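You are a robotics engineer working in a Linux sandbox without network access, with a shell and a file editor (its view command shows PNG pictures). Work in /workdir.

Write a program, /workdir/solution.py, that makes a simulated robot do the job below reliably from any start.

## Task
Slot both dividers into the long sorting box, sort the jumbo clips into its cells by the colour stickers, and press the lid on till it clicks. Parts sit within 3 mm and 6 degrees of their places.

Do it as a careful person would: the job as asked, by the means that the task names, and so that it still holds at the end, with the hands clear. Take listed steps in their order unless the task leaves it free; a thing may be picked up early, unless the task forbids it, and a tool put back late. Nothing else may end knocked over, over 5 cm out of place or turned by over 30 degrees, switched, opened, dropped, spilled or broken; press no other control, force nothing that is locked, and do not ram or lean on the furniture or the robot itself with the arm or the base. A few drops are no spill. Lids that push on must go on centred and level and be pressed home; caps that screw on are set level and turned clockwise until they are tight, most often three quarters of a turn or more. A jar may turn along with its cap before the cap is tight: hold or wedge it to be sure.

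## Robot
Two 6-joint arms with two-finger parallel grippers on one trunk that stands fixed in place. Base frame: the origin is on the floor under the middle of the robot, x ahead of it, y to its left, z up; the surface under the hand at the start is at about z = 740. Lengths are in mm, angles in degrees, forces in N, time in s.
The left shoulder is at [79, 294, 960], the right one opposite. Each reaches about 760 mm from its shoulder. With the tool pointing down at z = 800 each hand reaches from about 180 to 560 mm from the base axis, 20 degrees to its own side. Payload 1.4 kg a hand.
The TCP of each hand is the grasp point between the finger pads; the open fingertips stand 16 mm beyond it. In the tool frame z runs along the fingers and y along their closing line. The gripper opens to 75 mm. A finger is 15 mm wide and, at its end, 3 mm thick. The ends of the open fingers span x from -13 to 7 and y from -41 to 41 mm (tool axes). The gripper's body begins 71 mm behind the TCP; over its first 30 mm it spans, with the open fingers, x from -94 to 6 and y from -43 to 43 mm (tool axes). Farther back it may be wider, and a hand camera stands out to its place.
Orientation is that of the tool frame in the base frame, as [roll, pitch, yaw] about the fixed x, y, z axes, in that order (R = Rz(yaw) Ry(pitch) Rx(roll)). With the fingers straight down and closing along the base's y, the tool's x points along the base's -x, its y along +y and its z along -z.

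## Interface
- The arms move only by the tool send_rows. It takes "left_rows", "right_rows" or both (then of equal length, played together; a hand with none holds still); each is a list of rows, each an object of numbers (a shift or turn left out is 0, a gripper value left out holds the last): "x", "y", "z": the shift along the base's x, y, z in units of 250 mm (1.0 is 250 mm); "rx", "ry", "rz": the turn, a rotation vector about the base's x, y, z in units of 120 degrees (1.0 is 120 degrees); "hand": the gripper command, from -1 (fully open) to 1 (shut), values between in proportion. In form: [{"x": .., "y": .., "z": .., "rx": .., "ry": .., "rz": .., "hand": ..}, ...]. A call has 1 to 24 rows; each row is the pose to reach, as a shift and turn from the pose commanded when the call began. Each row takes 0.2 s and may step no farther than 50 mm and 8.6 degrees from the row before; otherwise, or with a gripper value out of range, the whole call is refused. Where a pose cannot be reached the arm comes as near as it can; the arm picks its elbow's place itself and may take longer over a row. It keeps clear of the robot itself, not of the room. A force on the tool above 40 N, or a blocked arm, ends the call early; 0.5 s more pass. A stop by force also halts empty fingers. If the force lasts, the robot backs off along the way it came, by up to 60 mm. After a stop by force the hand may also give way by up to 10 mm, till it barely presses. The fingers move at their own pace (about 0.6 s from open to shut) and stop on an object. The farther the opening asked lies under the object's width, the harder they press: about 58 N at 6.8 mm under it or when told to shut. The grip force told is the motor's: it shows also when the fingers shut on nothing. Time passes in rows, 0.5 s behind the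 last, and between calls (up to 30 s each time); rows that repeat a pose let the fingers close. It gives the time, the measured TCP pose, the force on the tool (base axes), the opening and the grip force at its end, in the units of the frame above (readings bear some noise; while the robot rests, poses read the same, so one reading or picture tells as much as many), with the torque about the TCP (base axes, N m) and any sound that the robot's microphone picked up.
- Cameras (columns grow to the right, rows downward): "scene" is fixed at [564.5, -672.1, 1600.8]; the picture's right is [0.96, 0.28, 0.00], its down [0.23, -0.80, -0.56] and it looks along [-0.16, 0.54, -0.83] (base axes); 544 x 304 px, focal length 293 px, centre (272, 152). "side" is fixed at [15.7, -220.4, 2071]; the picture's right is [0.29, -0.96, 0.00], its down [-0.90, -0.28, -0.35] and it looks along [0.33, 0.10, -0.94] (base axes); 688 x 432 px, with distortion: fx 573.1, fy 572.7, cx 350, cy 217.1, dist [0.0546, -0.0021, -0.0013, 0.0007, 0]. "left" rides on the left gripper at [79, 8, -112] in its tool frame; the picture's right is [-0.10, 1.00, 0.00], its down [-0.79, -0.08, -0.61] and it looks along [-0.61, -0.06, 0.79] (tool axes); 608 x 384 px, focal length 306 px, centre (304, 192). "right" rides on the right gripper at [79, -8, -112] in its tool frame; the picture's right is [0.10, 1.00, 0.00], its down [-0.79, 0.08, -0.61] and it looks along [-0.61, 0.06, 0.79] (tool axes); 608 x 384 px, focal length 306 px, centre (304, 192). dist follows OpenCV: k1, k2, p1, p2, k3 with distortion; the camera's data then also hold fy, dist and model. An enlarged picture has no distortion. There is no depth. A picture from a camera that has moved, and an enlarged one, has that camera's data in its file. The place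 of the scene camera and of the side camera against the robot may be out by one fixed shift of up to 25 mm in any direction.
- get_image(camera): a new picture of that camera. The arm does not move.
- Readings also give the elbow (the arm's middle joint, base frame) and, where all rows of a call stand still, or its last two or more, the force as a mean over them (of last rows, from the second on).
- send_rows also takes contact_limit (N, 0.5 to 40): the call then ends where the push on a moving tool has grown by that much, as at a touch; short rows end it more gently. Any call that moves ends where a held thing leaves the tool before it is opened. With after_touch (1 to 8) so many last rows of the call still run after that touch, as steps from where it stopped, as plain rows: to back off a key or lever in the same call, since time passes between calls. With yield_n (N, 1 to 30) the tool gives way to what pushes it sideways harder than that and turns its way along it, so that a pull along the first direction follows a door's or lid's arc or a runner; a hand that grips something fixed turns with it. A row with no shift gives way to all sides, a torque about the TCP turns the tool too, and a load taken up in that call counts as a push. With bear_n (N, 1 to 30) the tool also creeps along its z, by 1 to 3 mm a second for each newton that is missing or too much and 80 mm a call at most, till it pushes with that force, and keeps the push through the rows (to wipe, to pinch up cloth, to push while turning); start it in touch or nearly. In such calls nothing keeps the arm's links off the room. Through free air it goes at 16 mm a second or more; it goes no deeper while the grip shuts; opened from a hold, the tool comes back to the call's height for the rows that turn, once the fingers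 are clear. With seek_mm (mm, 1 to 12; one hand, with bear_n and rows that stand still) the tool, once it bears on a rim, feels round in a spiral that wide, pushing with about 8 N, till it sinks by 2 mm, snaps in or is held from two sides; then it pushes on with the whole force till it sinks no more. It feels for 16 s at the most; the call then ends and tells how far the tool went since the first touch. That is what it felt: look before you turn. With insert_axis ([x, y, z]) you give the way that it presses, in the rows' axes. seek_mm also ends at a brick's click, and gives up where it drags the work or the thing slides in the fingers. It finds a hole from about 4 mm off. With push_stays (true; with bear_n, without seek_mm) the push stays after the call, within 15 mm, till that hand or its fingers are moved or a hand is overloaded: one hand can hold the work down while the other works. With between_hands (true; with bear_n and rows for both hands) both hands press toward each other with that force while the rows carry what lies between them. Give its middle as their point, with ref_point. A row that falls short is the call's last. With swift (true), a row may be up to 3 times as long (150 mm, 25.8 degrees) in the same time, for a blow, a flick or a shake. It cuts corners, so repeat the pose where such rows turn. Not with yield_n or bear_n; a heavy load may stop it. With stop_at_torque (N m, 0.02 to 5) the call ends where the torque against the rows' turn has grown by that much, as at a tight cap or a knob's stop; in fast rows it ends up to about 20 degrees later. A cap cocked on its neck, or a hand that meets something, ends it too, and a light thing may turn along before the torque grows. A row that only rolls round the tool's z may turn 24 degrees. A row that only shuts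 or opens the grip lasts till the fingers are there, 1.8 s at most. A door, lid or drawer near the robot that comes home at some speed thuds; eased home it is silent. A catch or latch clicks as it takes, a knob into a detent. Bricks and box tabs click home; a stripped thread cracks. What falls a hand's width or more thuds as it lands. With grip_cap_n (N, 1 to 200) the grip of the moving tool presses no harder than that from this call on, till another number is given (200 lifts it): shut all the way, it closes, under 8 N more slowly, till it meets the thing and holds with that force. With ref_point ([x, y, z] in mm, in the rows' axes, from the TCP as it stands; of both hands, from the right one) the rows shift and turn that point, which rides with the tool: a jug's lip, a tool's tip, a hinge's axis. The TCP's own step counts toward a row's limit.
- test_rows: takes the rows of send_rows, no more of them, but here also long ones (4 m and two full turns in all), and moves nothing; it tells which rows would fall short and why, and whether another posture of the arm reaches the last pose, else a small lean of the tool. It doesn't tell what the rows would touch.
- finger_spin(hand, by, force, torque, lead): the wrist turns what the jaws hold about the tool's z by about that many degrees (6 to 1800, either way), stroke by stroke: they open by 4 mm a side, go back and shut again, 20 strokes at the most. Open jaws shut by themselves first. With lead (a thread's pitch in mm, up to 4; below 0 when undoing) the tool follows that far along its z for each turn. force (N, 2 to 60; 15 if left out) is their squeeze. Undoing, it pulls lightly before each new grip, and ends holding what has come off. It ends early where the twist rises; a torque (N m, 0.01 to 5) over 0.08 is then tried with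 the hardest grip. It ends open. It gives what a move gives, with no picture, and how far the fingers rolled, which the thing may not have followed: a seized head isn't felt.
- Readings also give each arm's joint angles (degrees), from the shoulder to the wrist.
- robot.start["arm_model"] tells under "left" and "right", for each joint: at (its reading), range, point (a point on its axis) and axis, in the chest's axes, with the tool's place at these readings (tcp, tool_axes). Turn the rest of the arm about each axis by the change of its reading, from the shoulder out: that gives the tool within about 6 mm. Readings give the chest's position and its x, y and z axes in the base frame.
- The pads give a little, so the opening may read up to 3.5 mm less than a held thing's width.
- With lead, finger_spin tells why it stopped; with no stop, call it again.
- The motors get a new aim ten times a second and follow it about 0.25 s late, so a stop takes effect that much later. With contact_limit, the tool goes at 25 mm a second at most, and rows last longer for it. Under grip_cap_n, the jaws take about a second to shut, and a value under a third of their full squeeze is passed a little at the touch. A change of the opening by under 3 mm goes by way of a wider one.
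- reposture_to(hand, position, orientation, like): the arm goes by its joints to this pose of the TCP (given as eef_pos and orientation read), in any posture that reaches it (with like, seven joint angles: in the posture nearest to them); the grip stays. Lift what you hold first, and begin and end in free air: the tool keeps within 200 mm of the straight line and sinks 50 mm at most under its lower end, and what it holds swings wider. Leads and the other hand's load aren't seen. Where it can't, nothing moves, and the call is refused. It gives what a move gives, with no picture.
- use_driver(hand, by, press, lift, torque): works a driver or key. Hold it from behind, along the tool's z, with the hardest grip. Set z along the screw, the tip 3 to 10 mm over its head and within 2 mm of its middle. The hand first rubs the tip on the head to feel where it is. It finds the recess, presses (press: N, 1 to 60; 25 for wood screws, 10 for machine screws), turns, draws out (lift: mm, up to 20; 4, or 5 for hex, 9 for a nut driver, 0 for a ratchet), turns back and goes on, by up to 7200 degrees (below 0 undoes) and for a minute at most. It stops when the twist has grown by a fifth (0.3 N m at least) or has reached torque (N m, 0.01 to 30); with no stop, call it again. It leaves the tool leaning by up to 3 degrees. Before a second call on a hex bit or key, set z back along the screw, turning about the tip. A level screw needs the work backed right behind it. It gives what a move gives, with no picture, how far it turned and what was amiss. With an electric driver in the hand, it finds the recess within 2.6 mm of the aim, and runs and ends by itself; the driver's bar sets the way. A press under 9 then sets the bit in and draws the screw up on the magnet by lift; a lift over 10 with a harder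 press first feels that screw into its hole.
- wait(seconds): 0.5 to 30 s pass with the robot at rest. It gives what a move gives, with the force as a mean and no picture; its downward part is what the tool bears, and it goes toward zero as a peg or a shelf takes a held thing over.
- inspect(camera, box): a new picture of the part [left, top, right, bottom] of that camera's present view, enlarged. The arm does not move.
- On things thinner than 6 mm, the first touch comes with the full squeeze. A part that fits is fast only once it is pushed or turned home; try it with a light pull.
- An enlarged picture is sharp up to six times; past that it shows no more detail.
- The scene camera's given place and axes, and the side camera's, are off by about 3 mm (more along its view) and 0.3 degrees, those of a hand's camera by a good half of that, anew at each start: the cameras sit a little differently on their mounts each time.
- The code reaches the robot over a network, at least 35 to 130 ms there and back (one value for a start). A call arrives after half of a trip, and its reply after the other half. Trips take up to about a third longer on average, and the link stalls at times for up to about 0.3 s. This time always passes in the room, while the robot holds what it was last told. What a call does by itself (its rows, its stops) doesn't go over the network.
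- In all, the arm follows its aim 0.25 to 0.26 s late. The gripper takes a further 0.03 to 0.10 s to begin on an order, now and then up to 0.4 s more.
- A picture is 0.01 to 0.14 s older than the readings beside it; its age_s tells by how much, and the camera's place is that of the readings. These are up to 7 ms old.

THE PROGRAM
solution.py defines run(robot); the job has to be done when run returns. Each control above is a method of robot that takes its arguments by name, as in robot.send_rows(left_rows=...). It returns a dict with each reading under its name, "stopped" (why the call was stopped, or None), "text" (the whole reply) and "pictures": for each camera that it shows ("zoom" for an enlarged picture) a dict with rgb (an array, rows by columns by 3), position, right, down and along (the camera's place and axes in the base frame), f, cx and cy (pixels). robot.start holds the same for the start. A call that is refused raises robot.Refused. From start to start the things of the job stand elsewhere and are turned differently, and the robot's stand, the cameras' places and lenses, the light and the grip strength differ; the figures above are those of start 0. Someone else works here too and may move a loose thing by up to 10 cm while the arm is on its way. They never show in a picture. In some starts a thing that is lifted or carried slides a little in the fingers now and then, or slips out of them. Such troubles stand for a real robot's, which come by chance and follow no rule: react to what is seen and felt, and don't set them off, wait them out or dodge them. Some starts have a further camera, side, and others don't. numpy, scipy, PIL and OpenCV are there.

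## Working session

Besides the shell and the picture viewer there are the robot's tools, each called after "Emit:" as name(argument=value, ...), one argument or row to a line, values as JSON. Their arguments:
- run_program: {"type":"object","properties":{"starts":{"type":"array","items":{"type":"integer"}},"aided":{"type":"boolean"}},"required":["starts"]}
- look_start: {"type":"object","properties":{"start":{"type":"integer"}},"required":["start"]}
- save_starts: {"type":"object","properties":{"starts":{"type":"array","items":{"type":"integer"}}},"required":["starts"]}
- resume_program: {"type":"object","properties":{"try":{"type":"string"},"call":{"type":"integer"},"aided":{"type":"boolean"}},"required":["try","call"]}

Start 0 reads:
t: 0.0
left_eef_pos: [346.5, 189.8, 957.0]
left_orientation: [-180.0, 0.1, 179.9]
left_wrist_force: [-0.3, 0.4, -0.8]
left_ft_torque: [0.0, 0.06, 0.02]
left_opening: 75.0
left_grasp_force: 0.1
left_joint angles: [18.5, 16.7, 0.0, 90.5, 72.7, 90.0, 18.4]
left_elbow: [151.2, 269.9, 1211.9]
right_eef_pos: [315.8, -106.2, 957.4]
right_orientation: [179.8, 0.1, -179.6]
right_wrist_force: [0.0, 0.4, 0.1]
right_ft_torque: [0.02, -0.01, -0.01]
right_opening: 75.1
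right_grasp_force: 0.0
right_joint angles: [32.9, 18.7, 0.0, 87.9, 73.3, 89.9, 32.5]
right_elbow: [148.9, -245.1, 1208.5]
chest position: [0.1, 0.0, 959.8]
chest axes: [[1.0, 0.0, 0.0], [0.0, 1.0, 0.0], [0.0, 0.0, 1.0]]
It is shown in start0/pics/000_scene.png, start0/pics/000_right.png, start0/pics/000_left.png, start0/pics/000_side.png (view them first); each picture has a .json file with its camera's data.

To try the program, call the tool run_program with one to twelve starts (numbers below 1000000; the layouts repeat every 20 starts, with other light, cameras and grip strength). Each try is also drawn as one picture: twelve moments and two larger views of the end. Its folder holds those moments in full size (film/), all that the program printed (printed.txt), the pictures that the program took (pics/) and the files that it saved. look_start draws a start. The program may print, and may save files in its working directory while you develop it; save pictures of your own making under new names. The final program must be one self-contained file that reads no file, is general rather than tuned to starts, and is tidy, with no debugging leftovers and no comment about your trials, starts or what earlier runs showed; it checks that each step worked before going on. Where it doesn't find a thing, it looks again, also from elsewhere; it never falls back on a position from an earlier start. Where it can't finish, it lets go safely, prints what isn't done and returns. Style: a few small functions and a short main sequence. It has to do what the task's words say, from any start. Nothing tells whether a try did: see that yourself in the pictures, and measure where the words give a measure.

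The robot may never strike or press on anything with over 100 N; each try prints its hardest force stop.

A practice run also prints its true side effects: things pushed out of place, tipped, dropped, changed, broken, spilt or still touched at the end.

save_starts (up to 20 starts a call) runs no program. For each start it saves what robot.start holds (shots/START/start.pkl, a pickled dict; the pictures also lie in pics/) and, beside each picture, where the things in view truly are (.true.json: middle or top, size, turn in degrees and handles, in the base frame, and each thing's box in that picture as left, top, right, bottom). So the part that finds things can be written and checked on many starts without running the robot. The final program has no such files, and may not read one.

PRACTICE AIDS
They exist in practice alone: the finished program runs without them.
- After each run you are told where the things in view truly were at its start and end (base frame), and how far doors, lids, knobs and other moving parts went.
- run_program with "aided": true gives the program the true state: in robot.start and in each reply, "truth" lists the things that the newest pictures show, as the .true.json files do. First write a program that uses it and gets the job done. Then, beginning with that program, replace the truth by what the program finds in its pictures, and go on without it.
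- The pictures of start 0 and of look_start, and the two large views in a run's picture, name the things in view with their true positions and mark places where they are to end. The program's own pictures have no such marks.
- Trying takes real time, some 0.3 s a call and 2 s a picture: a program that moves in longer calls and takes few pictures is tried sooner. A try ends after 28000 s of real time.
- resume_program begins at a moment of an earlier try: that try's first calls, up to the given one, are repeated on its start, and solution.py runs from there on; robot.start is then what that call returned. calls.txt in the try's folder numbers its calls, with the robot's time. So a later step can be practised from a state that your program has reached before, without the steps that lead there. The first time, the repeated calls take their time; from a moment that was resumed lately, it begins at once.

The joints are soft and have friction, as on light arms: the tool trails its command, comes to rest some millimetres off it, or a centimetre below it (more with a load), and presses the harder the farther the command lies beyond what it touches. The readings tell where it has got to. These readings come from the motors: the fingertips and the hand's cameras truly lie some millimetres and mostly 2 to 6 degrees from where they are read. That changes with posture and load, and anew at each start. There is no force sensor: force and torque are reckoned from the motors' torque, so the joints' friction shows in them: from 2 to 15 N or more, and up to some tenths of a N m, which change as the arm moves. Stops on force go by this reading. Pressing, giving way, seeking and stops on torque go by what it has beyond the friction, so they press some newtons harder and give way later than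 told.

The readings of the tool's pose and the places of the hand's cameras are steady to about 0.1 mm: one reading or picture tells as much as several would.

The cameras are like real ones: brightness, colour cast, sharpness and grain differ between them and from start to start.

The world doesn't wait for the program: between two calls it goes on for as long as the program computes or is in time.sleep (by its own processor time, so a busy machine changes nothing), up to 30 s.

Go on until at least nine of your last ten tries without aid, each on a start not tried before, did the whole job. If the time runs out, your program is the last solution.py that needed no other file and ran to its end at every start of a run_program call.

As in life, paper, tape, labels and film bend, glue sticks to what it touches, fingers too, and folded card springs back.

```bash
cd /workdir; ls -laR . | head -50; cat start0/pics/*.json; nproc; python3 -c "import cv2,sys;print(cv2.__version__,sys.version)"
```

```text
.:
total 16
drwxr-xr-x  4 agent agent 4096 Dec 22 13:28 .
drwxr-xr-x 22 root  root  4096 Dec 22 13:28 ..
drwxr-xr-x  2 agent agent 4096 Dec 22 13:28 pics
drwxr-xr-x  3 agent agent 4096 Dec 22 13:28 start0

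./pics:
total 8
drwxr-xr-x 2 agent agent 4096 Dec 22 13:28 .
drwxr-xr-x 4 agent agent 4096 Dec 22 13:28 ..

./start0:
total 12
drwxr-xr-x 3 agent agent 4096 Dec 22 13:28 .
drwxr-xr-x 4 agent agent 4096 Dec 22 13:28 ..
drwxr-xr-x 2 agent agent 4096 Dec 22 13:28 pics

./start0/pics:
total 1276
drwxr-xr-x 2 agent agent   4096 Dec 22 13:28 .
drwxr-xr-x 3 agent agent   4096 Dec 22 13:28 ..
-rw-r--r-- 1 agent agent    194 Jan  1  1970 000_left.json
-rw-r--r-- 1 agent agent 313114 Jan  1  1970 000_left.png
-rw-r--r-- 1 agent agent    195 Jan  1  1970 000_right.json
-rw-r--r-- 1 agent agent 337831 Jan  1  1970 000_right.png
-rw-r--r-- 1 agent agent    196 Jan  1  1970 000_scene.json
-rw-r--r-- 1 agent agent 222085 Jan  1  1970 000_scene.png
-rw-r--r-- 1 agent agent    274 Jan  1  1970 000_side.json
-rw-r--r-- 1 agent agent 397774 Jan  1  1970 000_side.png
{"position": [267.2, 197.7, 1070.3], "right": [0.0993, 0.9951, -0.0004], "down": [0.7862, -0.0782, 0.6131], "along": [0.61, -0.0611, -0.79], "f": 306.0, "cx": 304.0, "cy": 192.0, "age_s": 0.046}{"position": [238.2, -114.7, 1069.0], "right": [-0.1048, 0.9945, 0.0038], "down": [0.786, 0.0805, 0.613], "along": [0.6093, 0.0673, -0.7901], "f": 306.0, "cx": 304.0, "cy": 192.0, "age_s": 0.043}{"position": [564.5, -672.1, 1600.8], "right": [0.9607, 0.2776, 0.0], "down": [0.2297, -0.7951, -0.5612], "along": [-0.1558, 0.5392, -0.8277], "f": 293.3, "cx": 272.0, "cy": 152.0, "age_s": 0.055}{"position": [15.7, -220.4, 2071.0], "right": [0.2943, -0.9557, 0.0], "down": [-0.8952, -0.2756, -0.3503], "along": [0.3348, 0.1031, -0.9366], "f": 573.1, "cx": 350.0, "cy": 217.1, "fy": 572.7, "dist": [0.0546, -0.0021, -0.0013, 0.0007, 0], "model": "radial", "age_s": 0.03}2
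4.12.0 3.13.15 (main, Aug  5 2026, 12:25:43) [GCC 15.3.0]
```

View /workdir/start0/pics/000_scene.png

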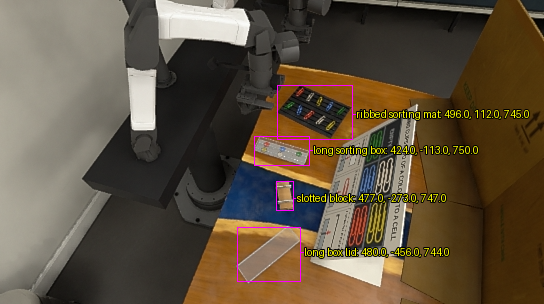

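View /workdir/start0/pics/000_right.png

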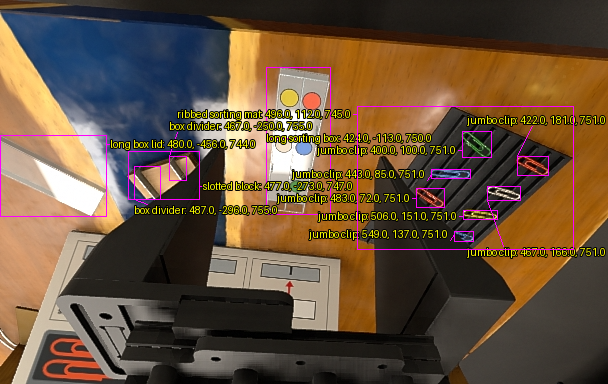

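View /workdir/start0/pics/000_left.png

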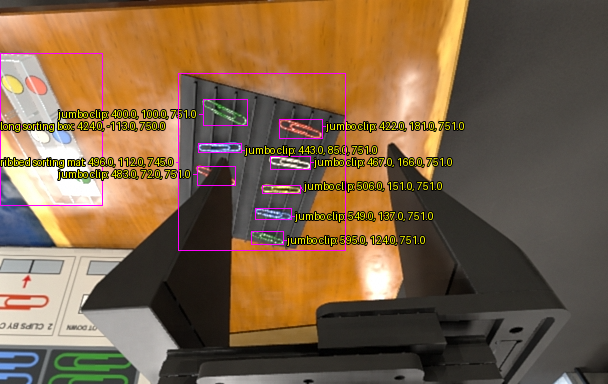

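View /workdir/start0/pics/000_side.png

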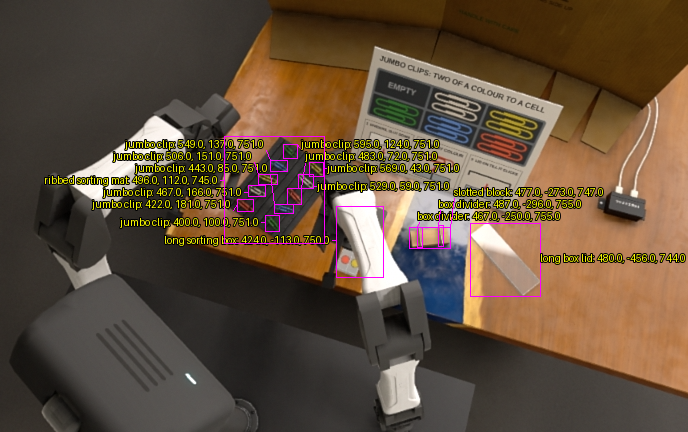

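Emit:
save_starts(
  starts=[0,1,2,3,4,5,6,7,8,9,10,11,12,13,14,15,16,17,18,19],
)

```text
shots/0: start.pkl, pics/000_scene.true.json, pics/000_right.true.json, pics/000_left.true.json, pics/000_side.true.json
shots/1: start.pkl, pics/000_scene.true.json, pics/000_right.true.json, pics/000_left.true.json, pics/000_side.true.json
shots/2: start.pkl, pics/000_scene.true.json, pics/000_right.true.json, pics/000_left.true.json, pics/000_side.true.json
shots/3: start.pkl, pics/000_scene.true.json, pics/000_right.true.json, pics/000_left.true.json, pics/000_side.true.json
shots/4: start.pkl, pics/000_scene.true.json, pics/000_right.true.json, pics/000_left.true.json, pics/000_side.true.json
shots/5: start.pkl, pics/000_scene.true.json, pics/000_right.true.json, pics/000_left.true.json, pics/000_side.true.json
shots/6: start.pkl, pics/000_scene.true.json, pics/000_right.true.json, pics/000_left.true.json, pics/000_side.true.json
shots/7: start.pkl, pics/000_scene.true.json, pics/000_right.true.json, pics/000_left.true.json, pics/000_side.true.json
shots/8: start.pkl, pics/000_scene.true.json, pics/000_right.true.json, pics/000_left.true.json, pics/000_side.true.json
shots/9: start.pkl, pics/000_scene.true.json, pics/000_right.true.json, pics/000_left.true.json, pics/000_side.true.json
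shots/10: start.pkl, pics/000_scene.true.json, pics/000_right.true.json, pics/000_left.true.json, pics/000_side.true.json
shots/11: start.pkl, pics/000_scene.true.json, pics/000_right.true.json, pics/000_left.true.json, pics/000_side.true.json
shots/12: start.pkl, pics/000_scene.true.json, pics/000_right.true.json, pics/000_left.true.json, pics/000_side.true.json
shots/13: start.pkl, pics/000_scene.true.json, pics/000_right.true.json, pics/000_left.true.json, pics/000_side.true.json
shots/14: start.pkl, pics/000_scene.true.json, pics/000_right.true.json, pics/000_left.true.json, pics/000_side.true.json
shots/15: start.pkl, pics/000_scene.true.json, pics/000_right.true.json, pics/000_left.true.json, pics/000_side.true.json
shots/16: start.pkl, pics/000_scene.true.json, pics/000_right.true.json, pics/000_left.true.json, pics/000_side.true.json
shots/17: start.pkl, pics/000_scene.true.json, pics/000_right.true.json, pics/000_left.true.json, pics/000_side.true.json
shots/18: start.pkl, pics/000_scene.true.json, pics/000_right.true.json, pics/000_left.true.json, pics/000_side.true.json
shots/19: start.pkl, pics/000_scene.true.json, pics/000_right.true.json, pics/000_left.true.json, pics/000_side.true.json
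```

```bash
cd /workdir; ls -R shots/0; for f in shots/0/pics/*.true.json; do echo $f; cat $f; echo; done; python3 -c "
import pickle
s=pickle.load(open('shots/0/start.pkl','rb'))
for k,v in s.items():
    if k!='pictures': print(k,v)
for k,v in s['pictures'].items(): print(k,{a:(b if a!='rgb' else b.shape) for a,b in v.items()})
"
```

```text
shots/0:
pics
start.pkl

shots/0/pics:
000_left.json
000_left.png
000_left.true.json
000_right.json
000_right.png
000_right.true.json
000_scene.json
000_scene.png
000_scene.true.json
000_side.json
000_side.png
000_side.true.json
shots/0/pics/000_left.true.json
{"time_s": 0.0, "things": [{"name": "long sorting box", "centre": [424.0, -113.0, 750.0], "size": [180.0, 51.0, 21.0], "yaw": 176.0, "tilt": 0, "foot_top_z": [740.0, 761.0], "box": [0, 53, 102, 205]}, {"name": "box divider", "centre": [467.0, -250.0, 755.0], "size": [2.0, 47.0, 18.0], "yaw": -67.0, "tilt": 2, "foot_top_z": [746.0, 764.0]}, {"name": "box divider", "centre": [487.0, -296.0, 755.0], "size": [2.0, 47.0, 18.0], "yaw": -67.0, "tilt": 2, "foot_top_z": [746.0, 764.0]}, {"name": "jumbo clip", "centre": [422.0, 181.0, 751.0], "size": [50.0, 11.0, 2.0], "yaw": -111.0, "tilt": 0, "foot_top_z": [750.0, 752.0], "box": [279, 119, 322, 138]}, {"name": "jumbo clip", "centre": [400.0, 100.0, 751.0], "size": [50.0, 11.0, 2.0], "yaw": 59.0, "tilt": 0, "foot_top_z": [750.0, 752.0], "box": [203, 99, 247, 125]}, {"name": "jumbo clip", "centre": [467.0, 166.0, 751.0], "size": [50.0, 11.0, 2.0], "yaw": -103.0, "tilt": 0, "foot_top_z": [750.0, 752.0], "box": [270, 156, 310, 169]}, {"name": "jumbo clip", "centre": [443.0, 85.0, 751.0], "size": [50.0, 11.0, 2.0], "yaw": 90.0, "tilt": 0, "foot_top_z": [750.0, 752.0], "box": [198, 143, 241, 152]}, {"name": "jumbo clip", "centre": [506.0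, 151.0, 751.0], "size": [50.0, 11.0, 2.0], "yaw": -95.0, "tilt": 0, "foot_top_z": [750.0, 752.0], "box": [262, 185, 300, 193]}, {"name": "jumbo clip", "centre": [483.0, 72.0, 751.0], "size": [50.0, 11.0, 2.0], "yaw": 60.0, "tilt": 0, "foot_top_z": [750.0, 752.0], "box": [197, 166, 235, 185]}, {"name": "jumbo clip", "centre": [549.0, 137.0, 751.0], "size": [50.0, 11.0, 2.0], "yaw": 75.0, "tilt": 0, "foot_top_z": [750.0, 752.0], "box": [255, 208, 291, 219]}, {"name": "jumbo clip", "centre": [529.0, 59.0, 751.0], "size": [50.0, 11.0, 2.0], "yaw": -116.0, "tilt": 0, "foot_top_z": [750.0, 752.0]}, {"name": "jumbo clip", "centre": [595.0, 124.0, 751.0], "size": [50.0, 11.0, 2.0], "yaw": -116.0, "tilt": 0, "foot_top_z": [750.0, 752.0], "box": [251, 231, 283, 244]}, {"name": "jumbo clip", "centre": [569.0, 43.0, 751.0], "size": [50.0, 11.0, 2.0], "yaw": -116.0, "tilt": 0, "foot_top_z": [750.0, 752.0]}, {"name": "long box lid", "centre": [480.0, -456.0, 744.0], "size": [184.0, 55.0, 9.0], "yaw": -126.0, "tilt": 0, "foot_top_z": [740.0, 749.0]}, {"name": "ribbed sorting mat", "centre": [496.0, 112.0, 745.0], "size": [180.0, 230.0, 10.0], "yaw": -107.0, "tilt": 0, "foot_top_z": [740.0, 750.0], "box": [178, 73, 345, 250]}, {"name": "slotted block", "centre": [477.0, -273.0, 747.0], "size": [90.0, 40.0, 14.0], "yaw": -67.0, "tilt": 0, "foot_top_z": [740.0, 754.0]}]}
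shots/0/pics/000_right.true.json
{"time_s": 0.0, "things": [{"name": "long sorting box", "centre": [424.0, -113.0, 750.0], "size": [180.0, 51.0, 21.0], "yaw": 176.0, "tilt": 0, "foot_top_z": [740.0, 761.0], "box": [266, 67, 330, 214]}, {"name": "box divider", "centre": [467.0, -250.0, 755.0], "size": [2.0, 47.0, 18.0], "yaw": -67.0, "tilt": 2, "foot_top_z": [746.0, 764.0], "box": [169, 156, 186, 180]}, {"name": "box divider", "centre": [487.0, -296.0, 755.0], "size": [2.0, 47.0, 18.0], "yaw": -67.0, "tilt": 2, "foot_top_z": [746.0, 764.0], "box": [134, 166, 160, 199]}, {"name": "jumbo clip", "centre": [422.0, 181.0, 751.0], "size": [50.0, 11.0, 2.0], "yaw": -111.0, "tilt": 0, "foot_top_z": [750.0, 752.0], "box": [517, 156, 548, 175]}, {"name": "jumbo clip", "centre": [400.0, 100.0, 751.0], "size": [50.0, 11.0, 2.0], "yaw": 59.0, "tilt": 0, "foot_top_z": [750.0, 752.0], "box": [462, 131, 491, 157]}, {"name": "jumbo clip", "centre": [467.0, 166.0, 751.0], "size": [50.0, 11.0, 2.0], "yaw": -103.0, "tilt": 0, "foot_top_z": [750.0, 752.0], "box": [487, 186, 520, 200]}, {"name": "jumbo clip", "centre": [443.0, 85.0, 751.0], "size": [50.0, 11.0, 2.0], "yaw": 90.0, "tilt": 0, "foot_top_z": [750.0, 752.0], "box": [431, 169, 470, 178]}, {"name": "jumbo clip", "centre": [506.0, 151.0, 751.0], "size": [50.0, 11.0, 2.0], "yaw": -95.0, "tilt": 0, "foot_top_z": [750.0, 752.0], "box": [463, 210, 497, 219]}, {"name": "jumbo clip", "centre": [483.0, 72.0, 751.0], "size": [50.0, 11.0, 2.0], "yaw": 60.0, "tilt": 0, "foot_top_z": [750.0, 752.0], "box": [416, 188, 444, 207]}, {"name": "jumbo clip", "centre": [549.0, 137.0, 751.0], "size": [50.0, 11.0, 2.0], "yaw": 75.0, "tilt": 0, "foot_top_z": [750.0, 752.0], "box": [454, 231, 473, 241]}, {"name": "jumbo clip", "centre": [529.0, 59.0, 751.0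], "size": [50.0, 11.0, 2.0], "yaw": -116.0, "tilt": 0, "foot_top_z": [750.0, 752.0]}, {"name": "jumbo clip", "centre": [595.0, 124.0, 751.0], "size": [50.0, 11.0, 2.0], "yaw": -116.0, "tilt": 0, "foot_top_z": [750.0, 752.0]}, {"name": "jumbo clip", "centre": [569.0, 43.0, 751.0], "size": [50.0, 11.0, 2.0], "yaw": -116.0, "tilt": 0, "foot_top_z": [750.0, 752.0]}, {"name": "long box lid", "centre": [480.0, -456.0, 744.0], "size": [184.0, 55.0, 9.0], "yaw": -126.0, "tilt": 0, "foot_top_z": [740.0, 749.0], "box": [0, 135, 106, 216]}, {"name": "ribbed sorting mat", "centre": [496.0, 112.0, 745.0], "size": [180.0, 230.0, 10.0], "yaw": -107.0, "tilt": 0, "foot_top_z": [740.0, 750.0], "box": [357, 106, 573, 249]}, {"name": "slotted block", "centre": [477.0, -273.0, 747.0], "size": [90.0, 40.0, 14.0], "yaw": -67.0, "tilt": 0, "foot_top_z": [740.0, 754.0], "box": [128, 151, 199, 199]}]}
shots/0/pics/000_scene.true.json
{"time_s": 0.0, "things": [{"name": "long sorting box", "centre": [424.0, -113.0, 750.0], "size": [180.0, 51.0, 21.0], "yaw": 176.0, "tilt": 0, "foot_top_z": [740.0, 761.0], "box": [254, 136, 309, 165]}, {"name": "box divider", "centre": [467.0, -250.0, 755.0], "size": [2.0, 47.0, 18.0], "yaw": -67.0, "tilt": 2, "foot_top_z": [746.0, 764.0]}, {"name": "box divider", "centre": [487.0, -296.0, 755.0], "size": [2.0, 47.0, 18.0], "yaw": -67.0, "tilt": 2, "foot_top_z": [746.0, 764.0]}, {"name": "jumbo clip", "centre": [422.0, 181.0, 751.0], "size": [50.0, 11.0, 2.0], "yaw": -111.0, "tilt": 0, "foot_top_z": [750.0, 752.0]}, {"name": "jumbo clip", "centre": [400.0, 100.0, 751.0], "size": [50.0, 11.0, 2.0], "yaw": 59.0, "tilt": 0, "foot_top_z": [750.0, 752.0]}, {"name": "jumbo clip", "centre": [467.0, 166.0, 751.0], "size": [50.0, 11.0, 2.0], "yaw": -103.0, "tilt": 0, "foot_top_z":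 [750.0, 752.0]}, {"name": "jumbo clip", "centre": [443.0, 85.0, 751.0], "size": [50.0, 11.0, 2.0], "yaw": 90.0, "tilt": 0, "foot_top_z": [750.0, 752.0]}, {"name": "jumbo clip", "centre": [506.0, 151.0, 751.0], "size": [50.0, 11.0, 2.0], "yaw": -95.0, "tilt": 0, "foot_top_z": [750.0, 752.0]}, {"name": "jumbo clip", "centre": [483.0, 72.0, 751.0], "size": [50.0, 11.0, 2.0], "yaw": 60.0, "tilt": 0, "foot_top_z": [750.0, 752.0]}, {"name": "jumbo clip", "centre": [549.0, 137.0, 751.0], "size": [50.0, 11.0, 2.0], "yaw": 75.0, "tilt": 0, "foot_top_z": [750.0, 752.0]}, {"name": "jumbo clip", "centre": [529.0, 59.0, 751.0], "size": [50.0, 11.0, 2.0], "yaw": -116.0, "tilt": 0, "foot_top_z": [750.0, 752.0]}, {"name": "jumbo clip", "centre": [595.0, 124.0, 751.0], "size": [50.0, 11.0, 2.0], "yaw": -116.0, "tilt": 0, "foot_top_z": [750.0, 752.0]}, {"name": "jumbo clip", "centre": [569.0, 43.0, 751.0], "size": [50.0, 11.0, 2.0], "yaw": -116.0, "tilt": 0, "foot_top_z": [750.0, 752.0]}, {"name": "long box lid", "centre": [480.0, -456.0, 744.0], "size": [184.0, 55.0, 9.0], "yaw": -126.0, "tilt": 0, "foot_top_z": [740.0, 749.0], "box": [237, 227, 300, 281]}, {"name": "ribbed sorting mat", "centre": [496.0, 112.0, 745.0], "size": [180.0, 230.0, 10.0], "yaw": -107.0, "tilt": 0, "foot_top_z": [740.0, 750.0], "box": [277, 85, 352, 139]}, {"name": "slotted block", "centre": [477.0, -273.0, 747.0], "size": [90.0, 40.0, 14.0], "yaw": -67.0, "tilt": 0, "foot_top_z": [740.0, 754.0], "box": [276, 181, 293, 210]}]}
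shots/0/pics/000_side.true.json
{"time_s": 0.0, "things": [{"name": "long sorting box", "centre": [424.0, -113.0, 750.0], "size": [180.0, 51.0, 21.0], "yaw": 176.0, "tilt": 0, "foot_top_z": [740.0, 761.0], "box": [336, 206, 383, 277]}, {"name": "box divider", "centre": [467.0, -250.0, 755.0], "size": [2.0, 47.0, 18.0], "yaw": -67.0, "tilt": 2, "foot_top_z": [746.0, 764.0], "box": [417, 227, 422, 247]}, {"name": "box divider", "centre": [487.0, -296.0, 755.0], "size": [2.0, 47.0, 18.0], "yaw": -67.0, "tilt": 2, "foot_top_z": [746.0, 764.0], "box": [438, 225, 443, 246]}, {"name": "jumbo clip", "centre": [422.0, 181.0, 751.0], "size": [50.0, 11.0, 2.0], "yaw": -111.0, "tilt": 0, "foot_top_z": [750.0, 752.0], "box": [237, 199, 253, 211]}, {"name": "jumbo clip", "centre": [400.0, 100.0, 751.0], "size": [50.0, 11.0, 2.0], "yaw": 59.0, "tilt": 0, "foot_top_z": [750.0, 752.0], "box": [265, 215, 279, 231]}, {"name": "jumbo clip", "centre": [467.0, 166.0, 751.0], "size": [50.0, 11.0, 2.0], "yaw": -103.0, "tilt": 0, "foot_top_z": [750.0, 752.0], "box": [248, 185, 265, 196]}, {"name": "jumbo clip", "centre": [443.0, 85.0, 751.0], "size": [50.0, 11.0, 2.0], "yaw": 90.0, "tilt": 0, "foot_top_z": [750.0, 752.0], "box": [274, 204, 293, 213]}, {"name": "jumbo clip", "centre": [506.0, 151.0, 751.0], "size": [50.0, 11.0, 2.0], "yaw": -95.0, "tilt": 0, "foot_top_z": [750.0, 752.0], "box": [258, 174, 277, 184]}, {"name": "jumbo clip", "centre": [483.0, 72.0, 751.0], "size": [50.0, 11.0, 2.0], "yaw": 60.0, "tilt": 0, "foot_top_z": [750.0, 752.0], "box": [287, 188, 301, 204]}, {"name": "jumbo clip", "centre": [549.0, 137.0, 751.0], "size": [50.0, 11.0, 2.0], "yaw": 75.0, "tilt": 0, "foot_top_z": [750.0, 752.0], "box": [270, 160, 287, 171]}, {"name": "jumbo clip", "centre": [529.0, 59.0, 751.0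], "size": [50.0, 11.0, 2.0], "yaw": -116.0, "tilt": 0, "foot_top_z": [750.0, 752.0], "box": [298, 174, 313, 188]}, {"name": "jumbo clip", "centre": [595.0, 124.0, 751.0], "size": [50.0, 11.0, 2.0], "yaw": -116.0, "tilt": 0, "foot_top_z": [750.0, 752.0], "box": [283, 144, 297, 158]}, {"name": "jumbo clip", "centre": [569.0, 43.0, 751.0], "size": [50.0, 11.0, 2.0], "yaw": -116.0, "tilt": 0, "foot_top_z": [750.0, 752.0], "box": [309, 162, 323, 176]}, {"name": "long box lid", "centre": [480.0, -456.0, 744.0], "size": [184.0, 55.0, 9.0], "yaw": -126.0, "tilt": 0, "foot_top_z": [740.0, 749.0], "box": [470, 223, 540, 296]}, {"name": "ribbed sorting mat", "centre": [496.0, 112.0, 745.0], "size": [180.0, 230.0, 10.0], "yaw": -107.0, "tilt": 0, "foot_top_z": [740.0, 750.0], "box": [224, 136, 324, 243]}, {"name": "slotted block", "centre": [477.0, -273.0, 747.0], "size": [90.0, 40.0, 14.0], "yaw": -67.0, "tilt": 0, "foot_top_z": [740.0, 754.0], "box": [409, 227, 450, 248]}]}
stopped None
text t: 0.0
left_eef_pos: [346.5, 189.8, 957.0]
left_orientation: [-180.0, 0.1, 179.9]
left_wrist_force: [-0.3, 0.4, -0.8]
left_ft_torque: [0.0, 0.06, 0.02]
left_opening: 75.0
left_grasp_force: 0.1
left_joint angles: [18.5, 16.7, 0.0, 90.5, 72.7, 90.0, 18.4]
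left_elbow: [151.2, 269.9, 1211.9]
right_eef_pos: [315.8, -106.2, 957.4]
right_orientation: [179.8, 0.1, -179.6]
right_wrist_force: [0.0, 0.4, 0.1]
right_ft_torque: [0.02, -0.01, -0.01]
right_opening: 75.1
right_grasp_force: 0.0
right_joint angles: [32.9, 18.7, 0.0, 87.9, 73.3, 89.9, 32.5]
right_elbow: [148.9, -245.1, 1208.5]
chest position: [0.1, 0.0, 959.8]
chest axes: [[1.0, 0.0, 0.0], [0.0, 1.0, 0.0], [0.0, 0.0, 1.0]]
t 0.0
left_eef_pos [346.5, 189.8, 957.0]
left_orientation [-180.0, 0.1, 179.9]
left_wrist_force [-0.3, 0.4, -0.8]
left_ft_torque [0.0, 0.06, 0.02]
left_opening 75.0
left_grasp_force 0.1
left_joint angles [18.5, 16.7, 0.0, 90.5, 72.7, 90.0, 18.4]
left_elbow [151.2, 269.9, 1211.9]
right_eef_pos [315.8, -106.2, 957.4]
right_orientation [179.8, 0.1, -179.6]
right_wrist_force [0.0, 0.4, 0.1]
right_ft_torque [0.02, -0.01, -0.01]
right_opening 75.1
right_grasp_force 0.0
right_joint angles [32.9, 18.7, 0.0, 87.9, 73.3, 89.9, 32.5]
right_elbow [148.9, -245.1, 1208.5]
chest position [0.1, 0.0, 959.8]
chest axes [[1.0, 0.0, 0.0], [0.0, 1.0, 0.0], [0.0, 0.0, 1.0]]
arm_model {'left': {'at': [18.45, 16.75, 0.0, 90.49, 72.65, 89.99, 18.35], 'range': [[-148.0, 173.0], [-88.0, 118.0], [0.0, 0.0], [2.0, 175.0], [-88.0, 88.0], [2.0, 178.0], [-118.0, 118.0]], 'point': [[60.0, 300.0, -40.9], [79.0, 293.6, 0.0], [79.0, 293.6, 0.0], [151.1, 269.6, 252.8], [390.0, 189.9, 237.5], [427.6, 177.4, 163.6], [390.2, 189.8, 128.2]], 'axis': [[0.0, 0.0, -1.0], [0.3165, 0.9486, 0.0], [0.0, 0.0, 0.0], [0.3165, 0.9486, 0.0], [0.3165, 0.9486, 0.0], [0.9486, -0.3165, 0.002], [-0.0018, 0.0008, 1.0]], 'slides': [False, False, False, False, False, False, False], 'tcp': [346.4, 189.8, -2.9], 'tool_axes': [[-1.0, 0.0017, -0.0018], [0.0017, 1.0, -0.0008], [0.0018, -0.0008, -1.0]]}, 'right': {'at':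 [32.86, 18.68, 0.0, 87.89, 73.25, 89.88, 32.46], 'range': [[-148.0, 173.0], [-88.0, 118.0], [0.0, 0.0], [2.0, 175.0], [-88.0, 88.0], [2.0, 178.0], [-118.0, 118.0]], 'point': [[60.0, -300.0, -40.9], [76.8, -289.1, 0.0], [76.8, -289.1, 0.0], [147.8, -243.2, 250.1], [359.4, -106.5, 237.7], [392.8, -85.0, 163.8], [359.7, -106.3, 128.4]], 'axis': [[0.0, 0.0, 1.0], [-0.5427, 0.84, 0.0], [0.0, 0.0, 0.0], [-0.5427, 0.84, 0.0], [-0.5427, 0.84, 0.0], [-0.84, -0.5427, -0.0031], [0.0015, 0.0035, -1.0]], 'slides': [False, False, False, False, False, False, False], 'tcp': [315.9, -106.2, -2.6], 'tool_axes': [[-1.0, -0.007, -0.0015], [-0.007, 1.0, 0.0034], [0.0015, 0.0035, -1.0]]}}
scene {'position': array([ 564.5, -672.1, 1600.8]), 'right': array([0.9607, 0.2776, 0.    ]), 'down': array([ 0.2297, -0.7951, -0.5612]), 'along': array([-0.1558,  0.5392, -0.8277]), 'f': 293.3, 'cx': 272.0, 'cy': 152.0, 'age_s': 0.055, 'rgb': (304, 544, 3)}
right {'position': array([ 238.2, -114.7, 1069. ]), 'right': array([-0.1048,  0.9945,  0.0038]), 'down': array([0.786 , 0.0805, 0.613 ]), 'along': array([ 0.6093,  0.0673, -0.7901]), 'f': 306.0, 'cx': 304.0, 'cy': 192.0, 'age_s': 0.043, 'rgb': (384, 608, 3)}
left {'position': array([ 267.2,  197.7, 1070.3]), 'right': array([ 9.930e-02,  9.951e-01, -4.000e-04]), 'down': array([ 0.7862, -0.0782,  0.6131]), 'along': array([ 0.61  , -0.0611, -0.79  ]), 'f': 306.0, 'cx': 304.0, 'cy': 192.0, 'age_s': 0.046, 'rgb': (384, 608, 3)}
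side {'position': array([  15.7, -220.4, 2071. ]), 'right': array([ 0.2943, -0.9557,  0.    ]), 'down': array([-0.8952, -0.2756, -0.3503]), 'along': array([ 0.3348,  0.1031, -0.9366]), 'f': 573.1, 'cx': 350.0, 'cy': 217.1, 'fy': 572.7, 'dist': array([ 0.0546, -0.0021, -0.0013,  0.0007,  0.    ]), 'model': 'radial', 'age_s': 0.03, 'rgb': (432, 688, 3)}
```

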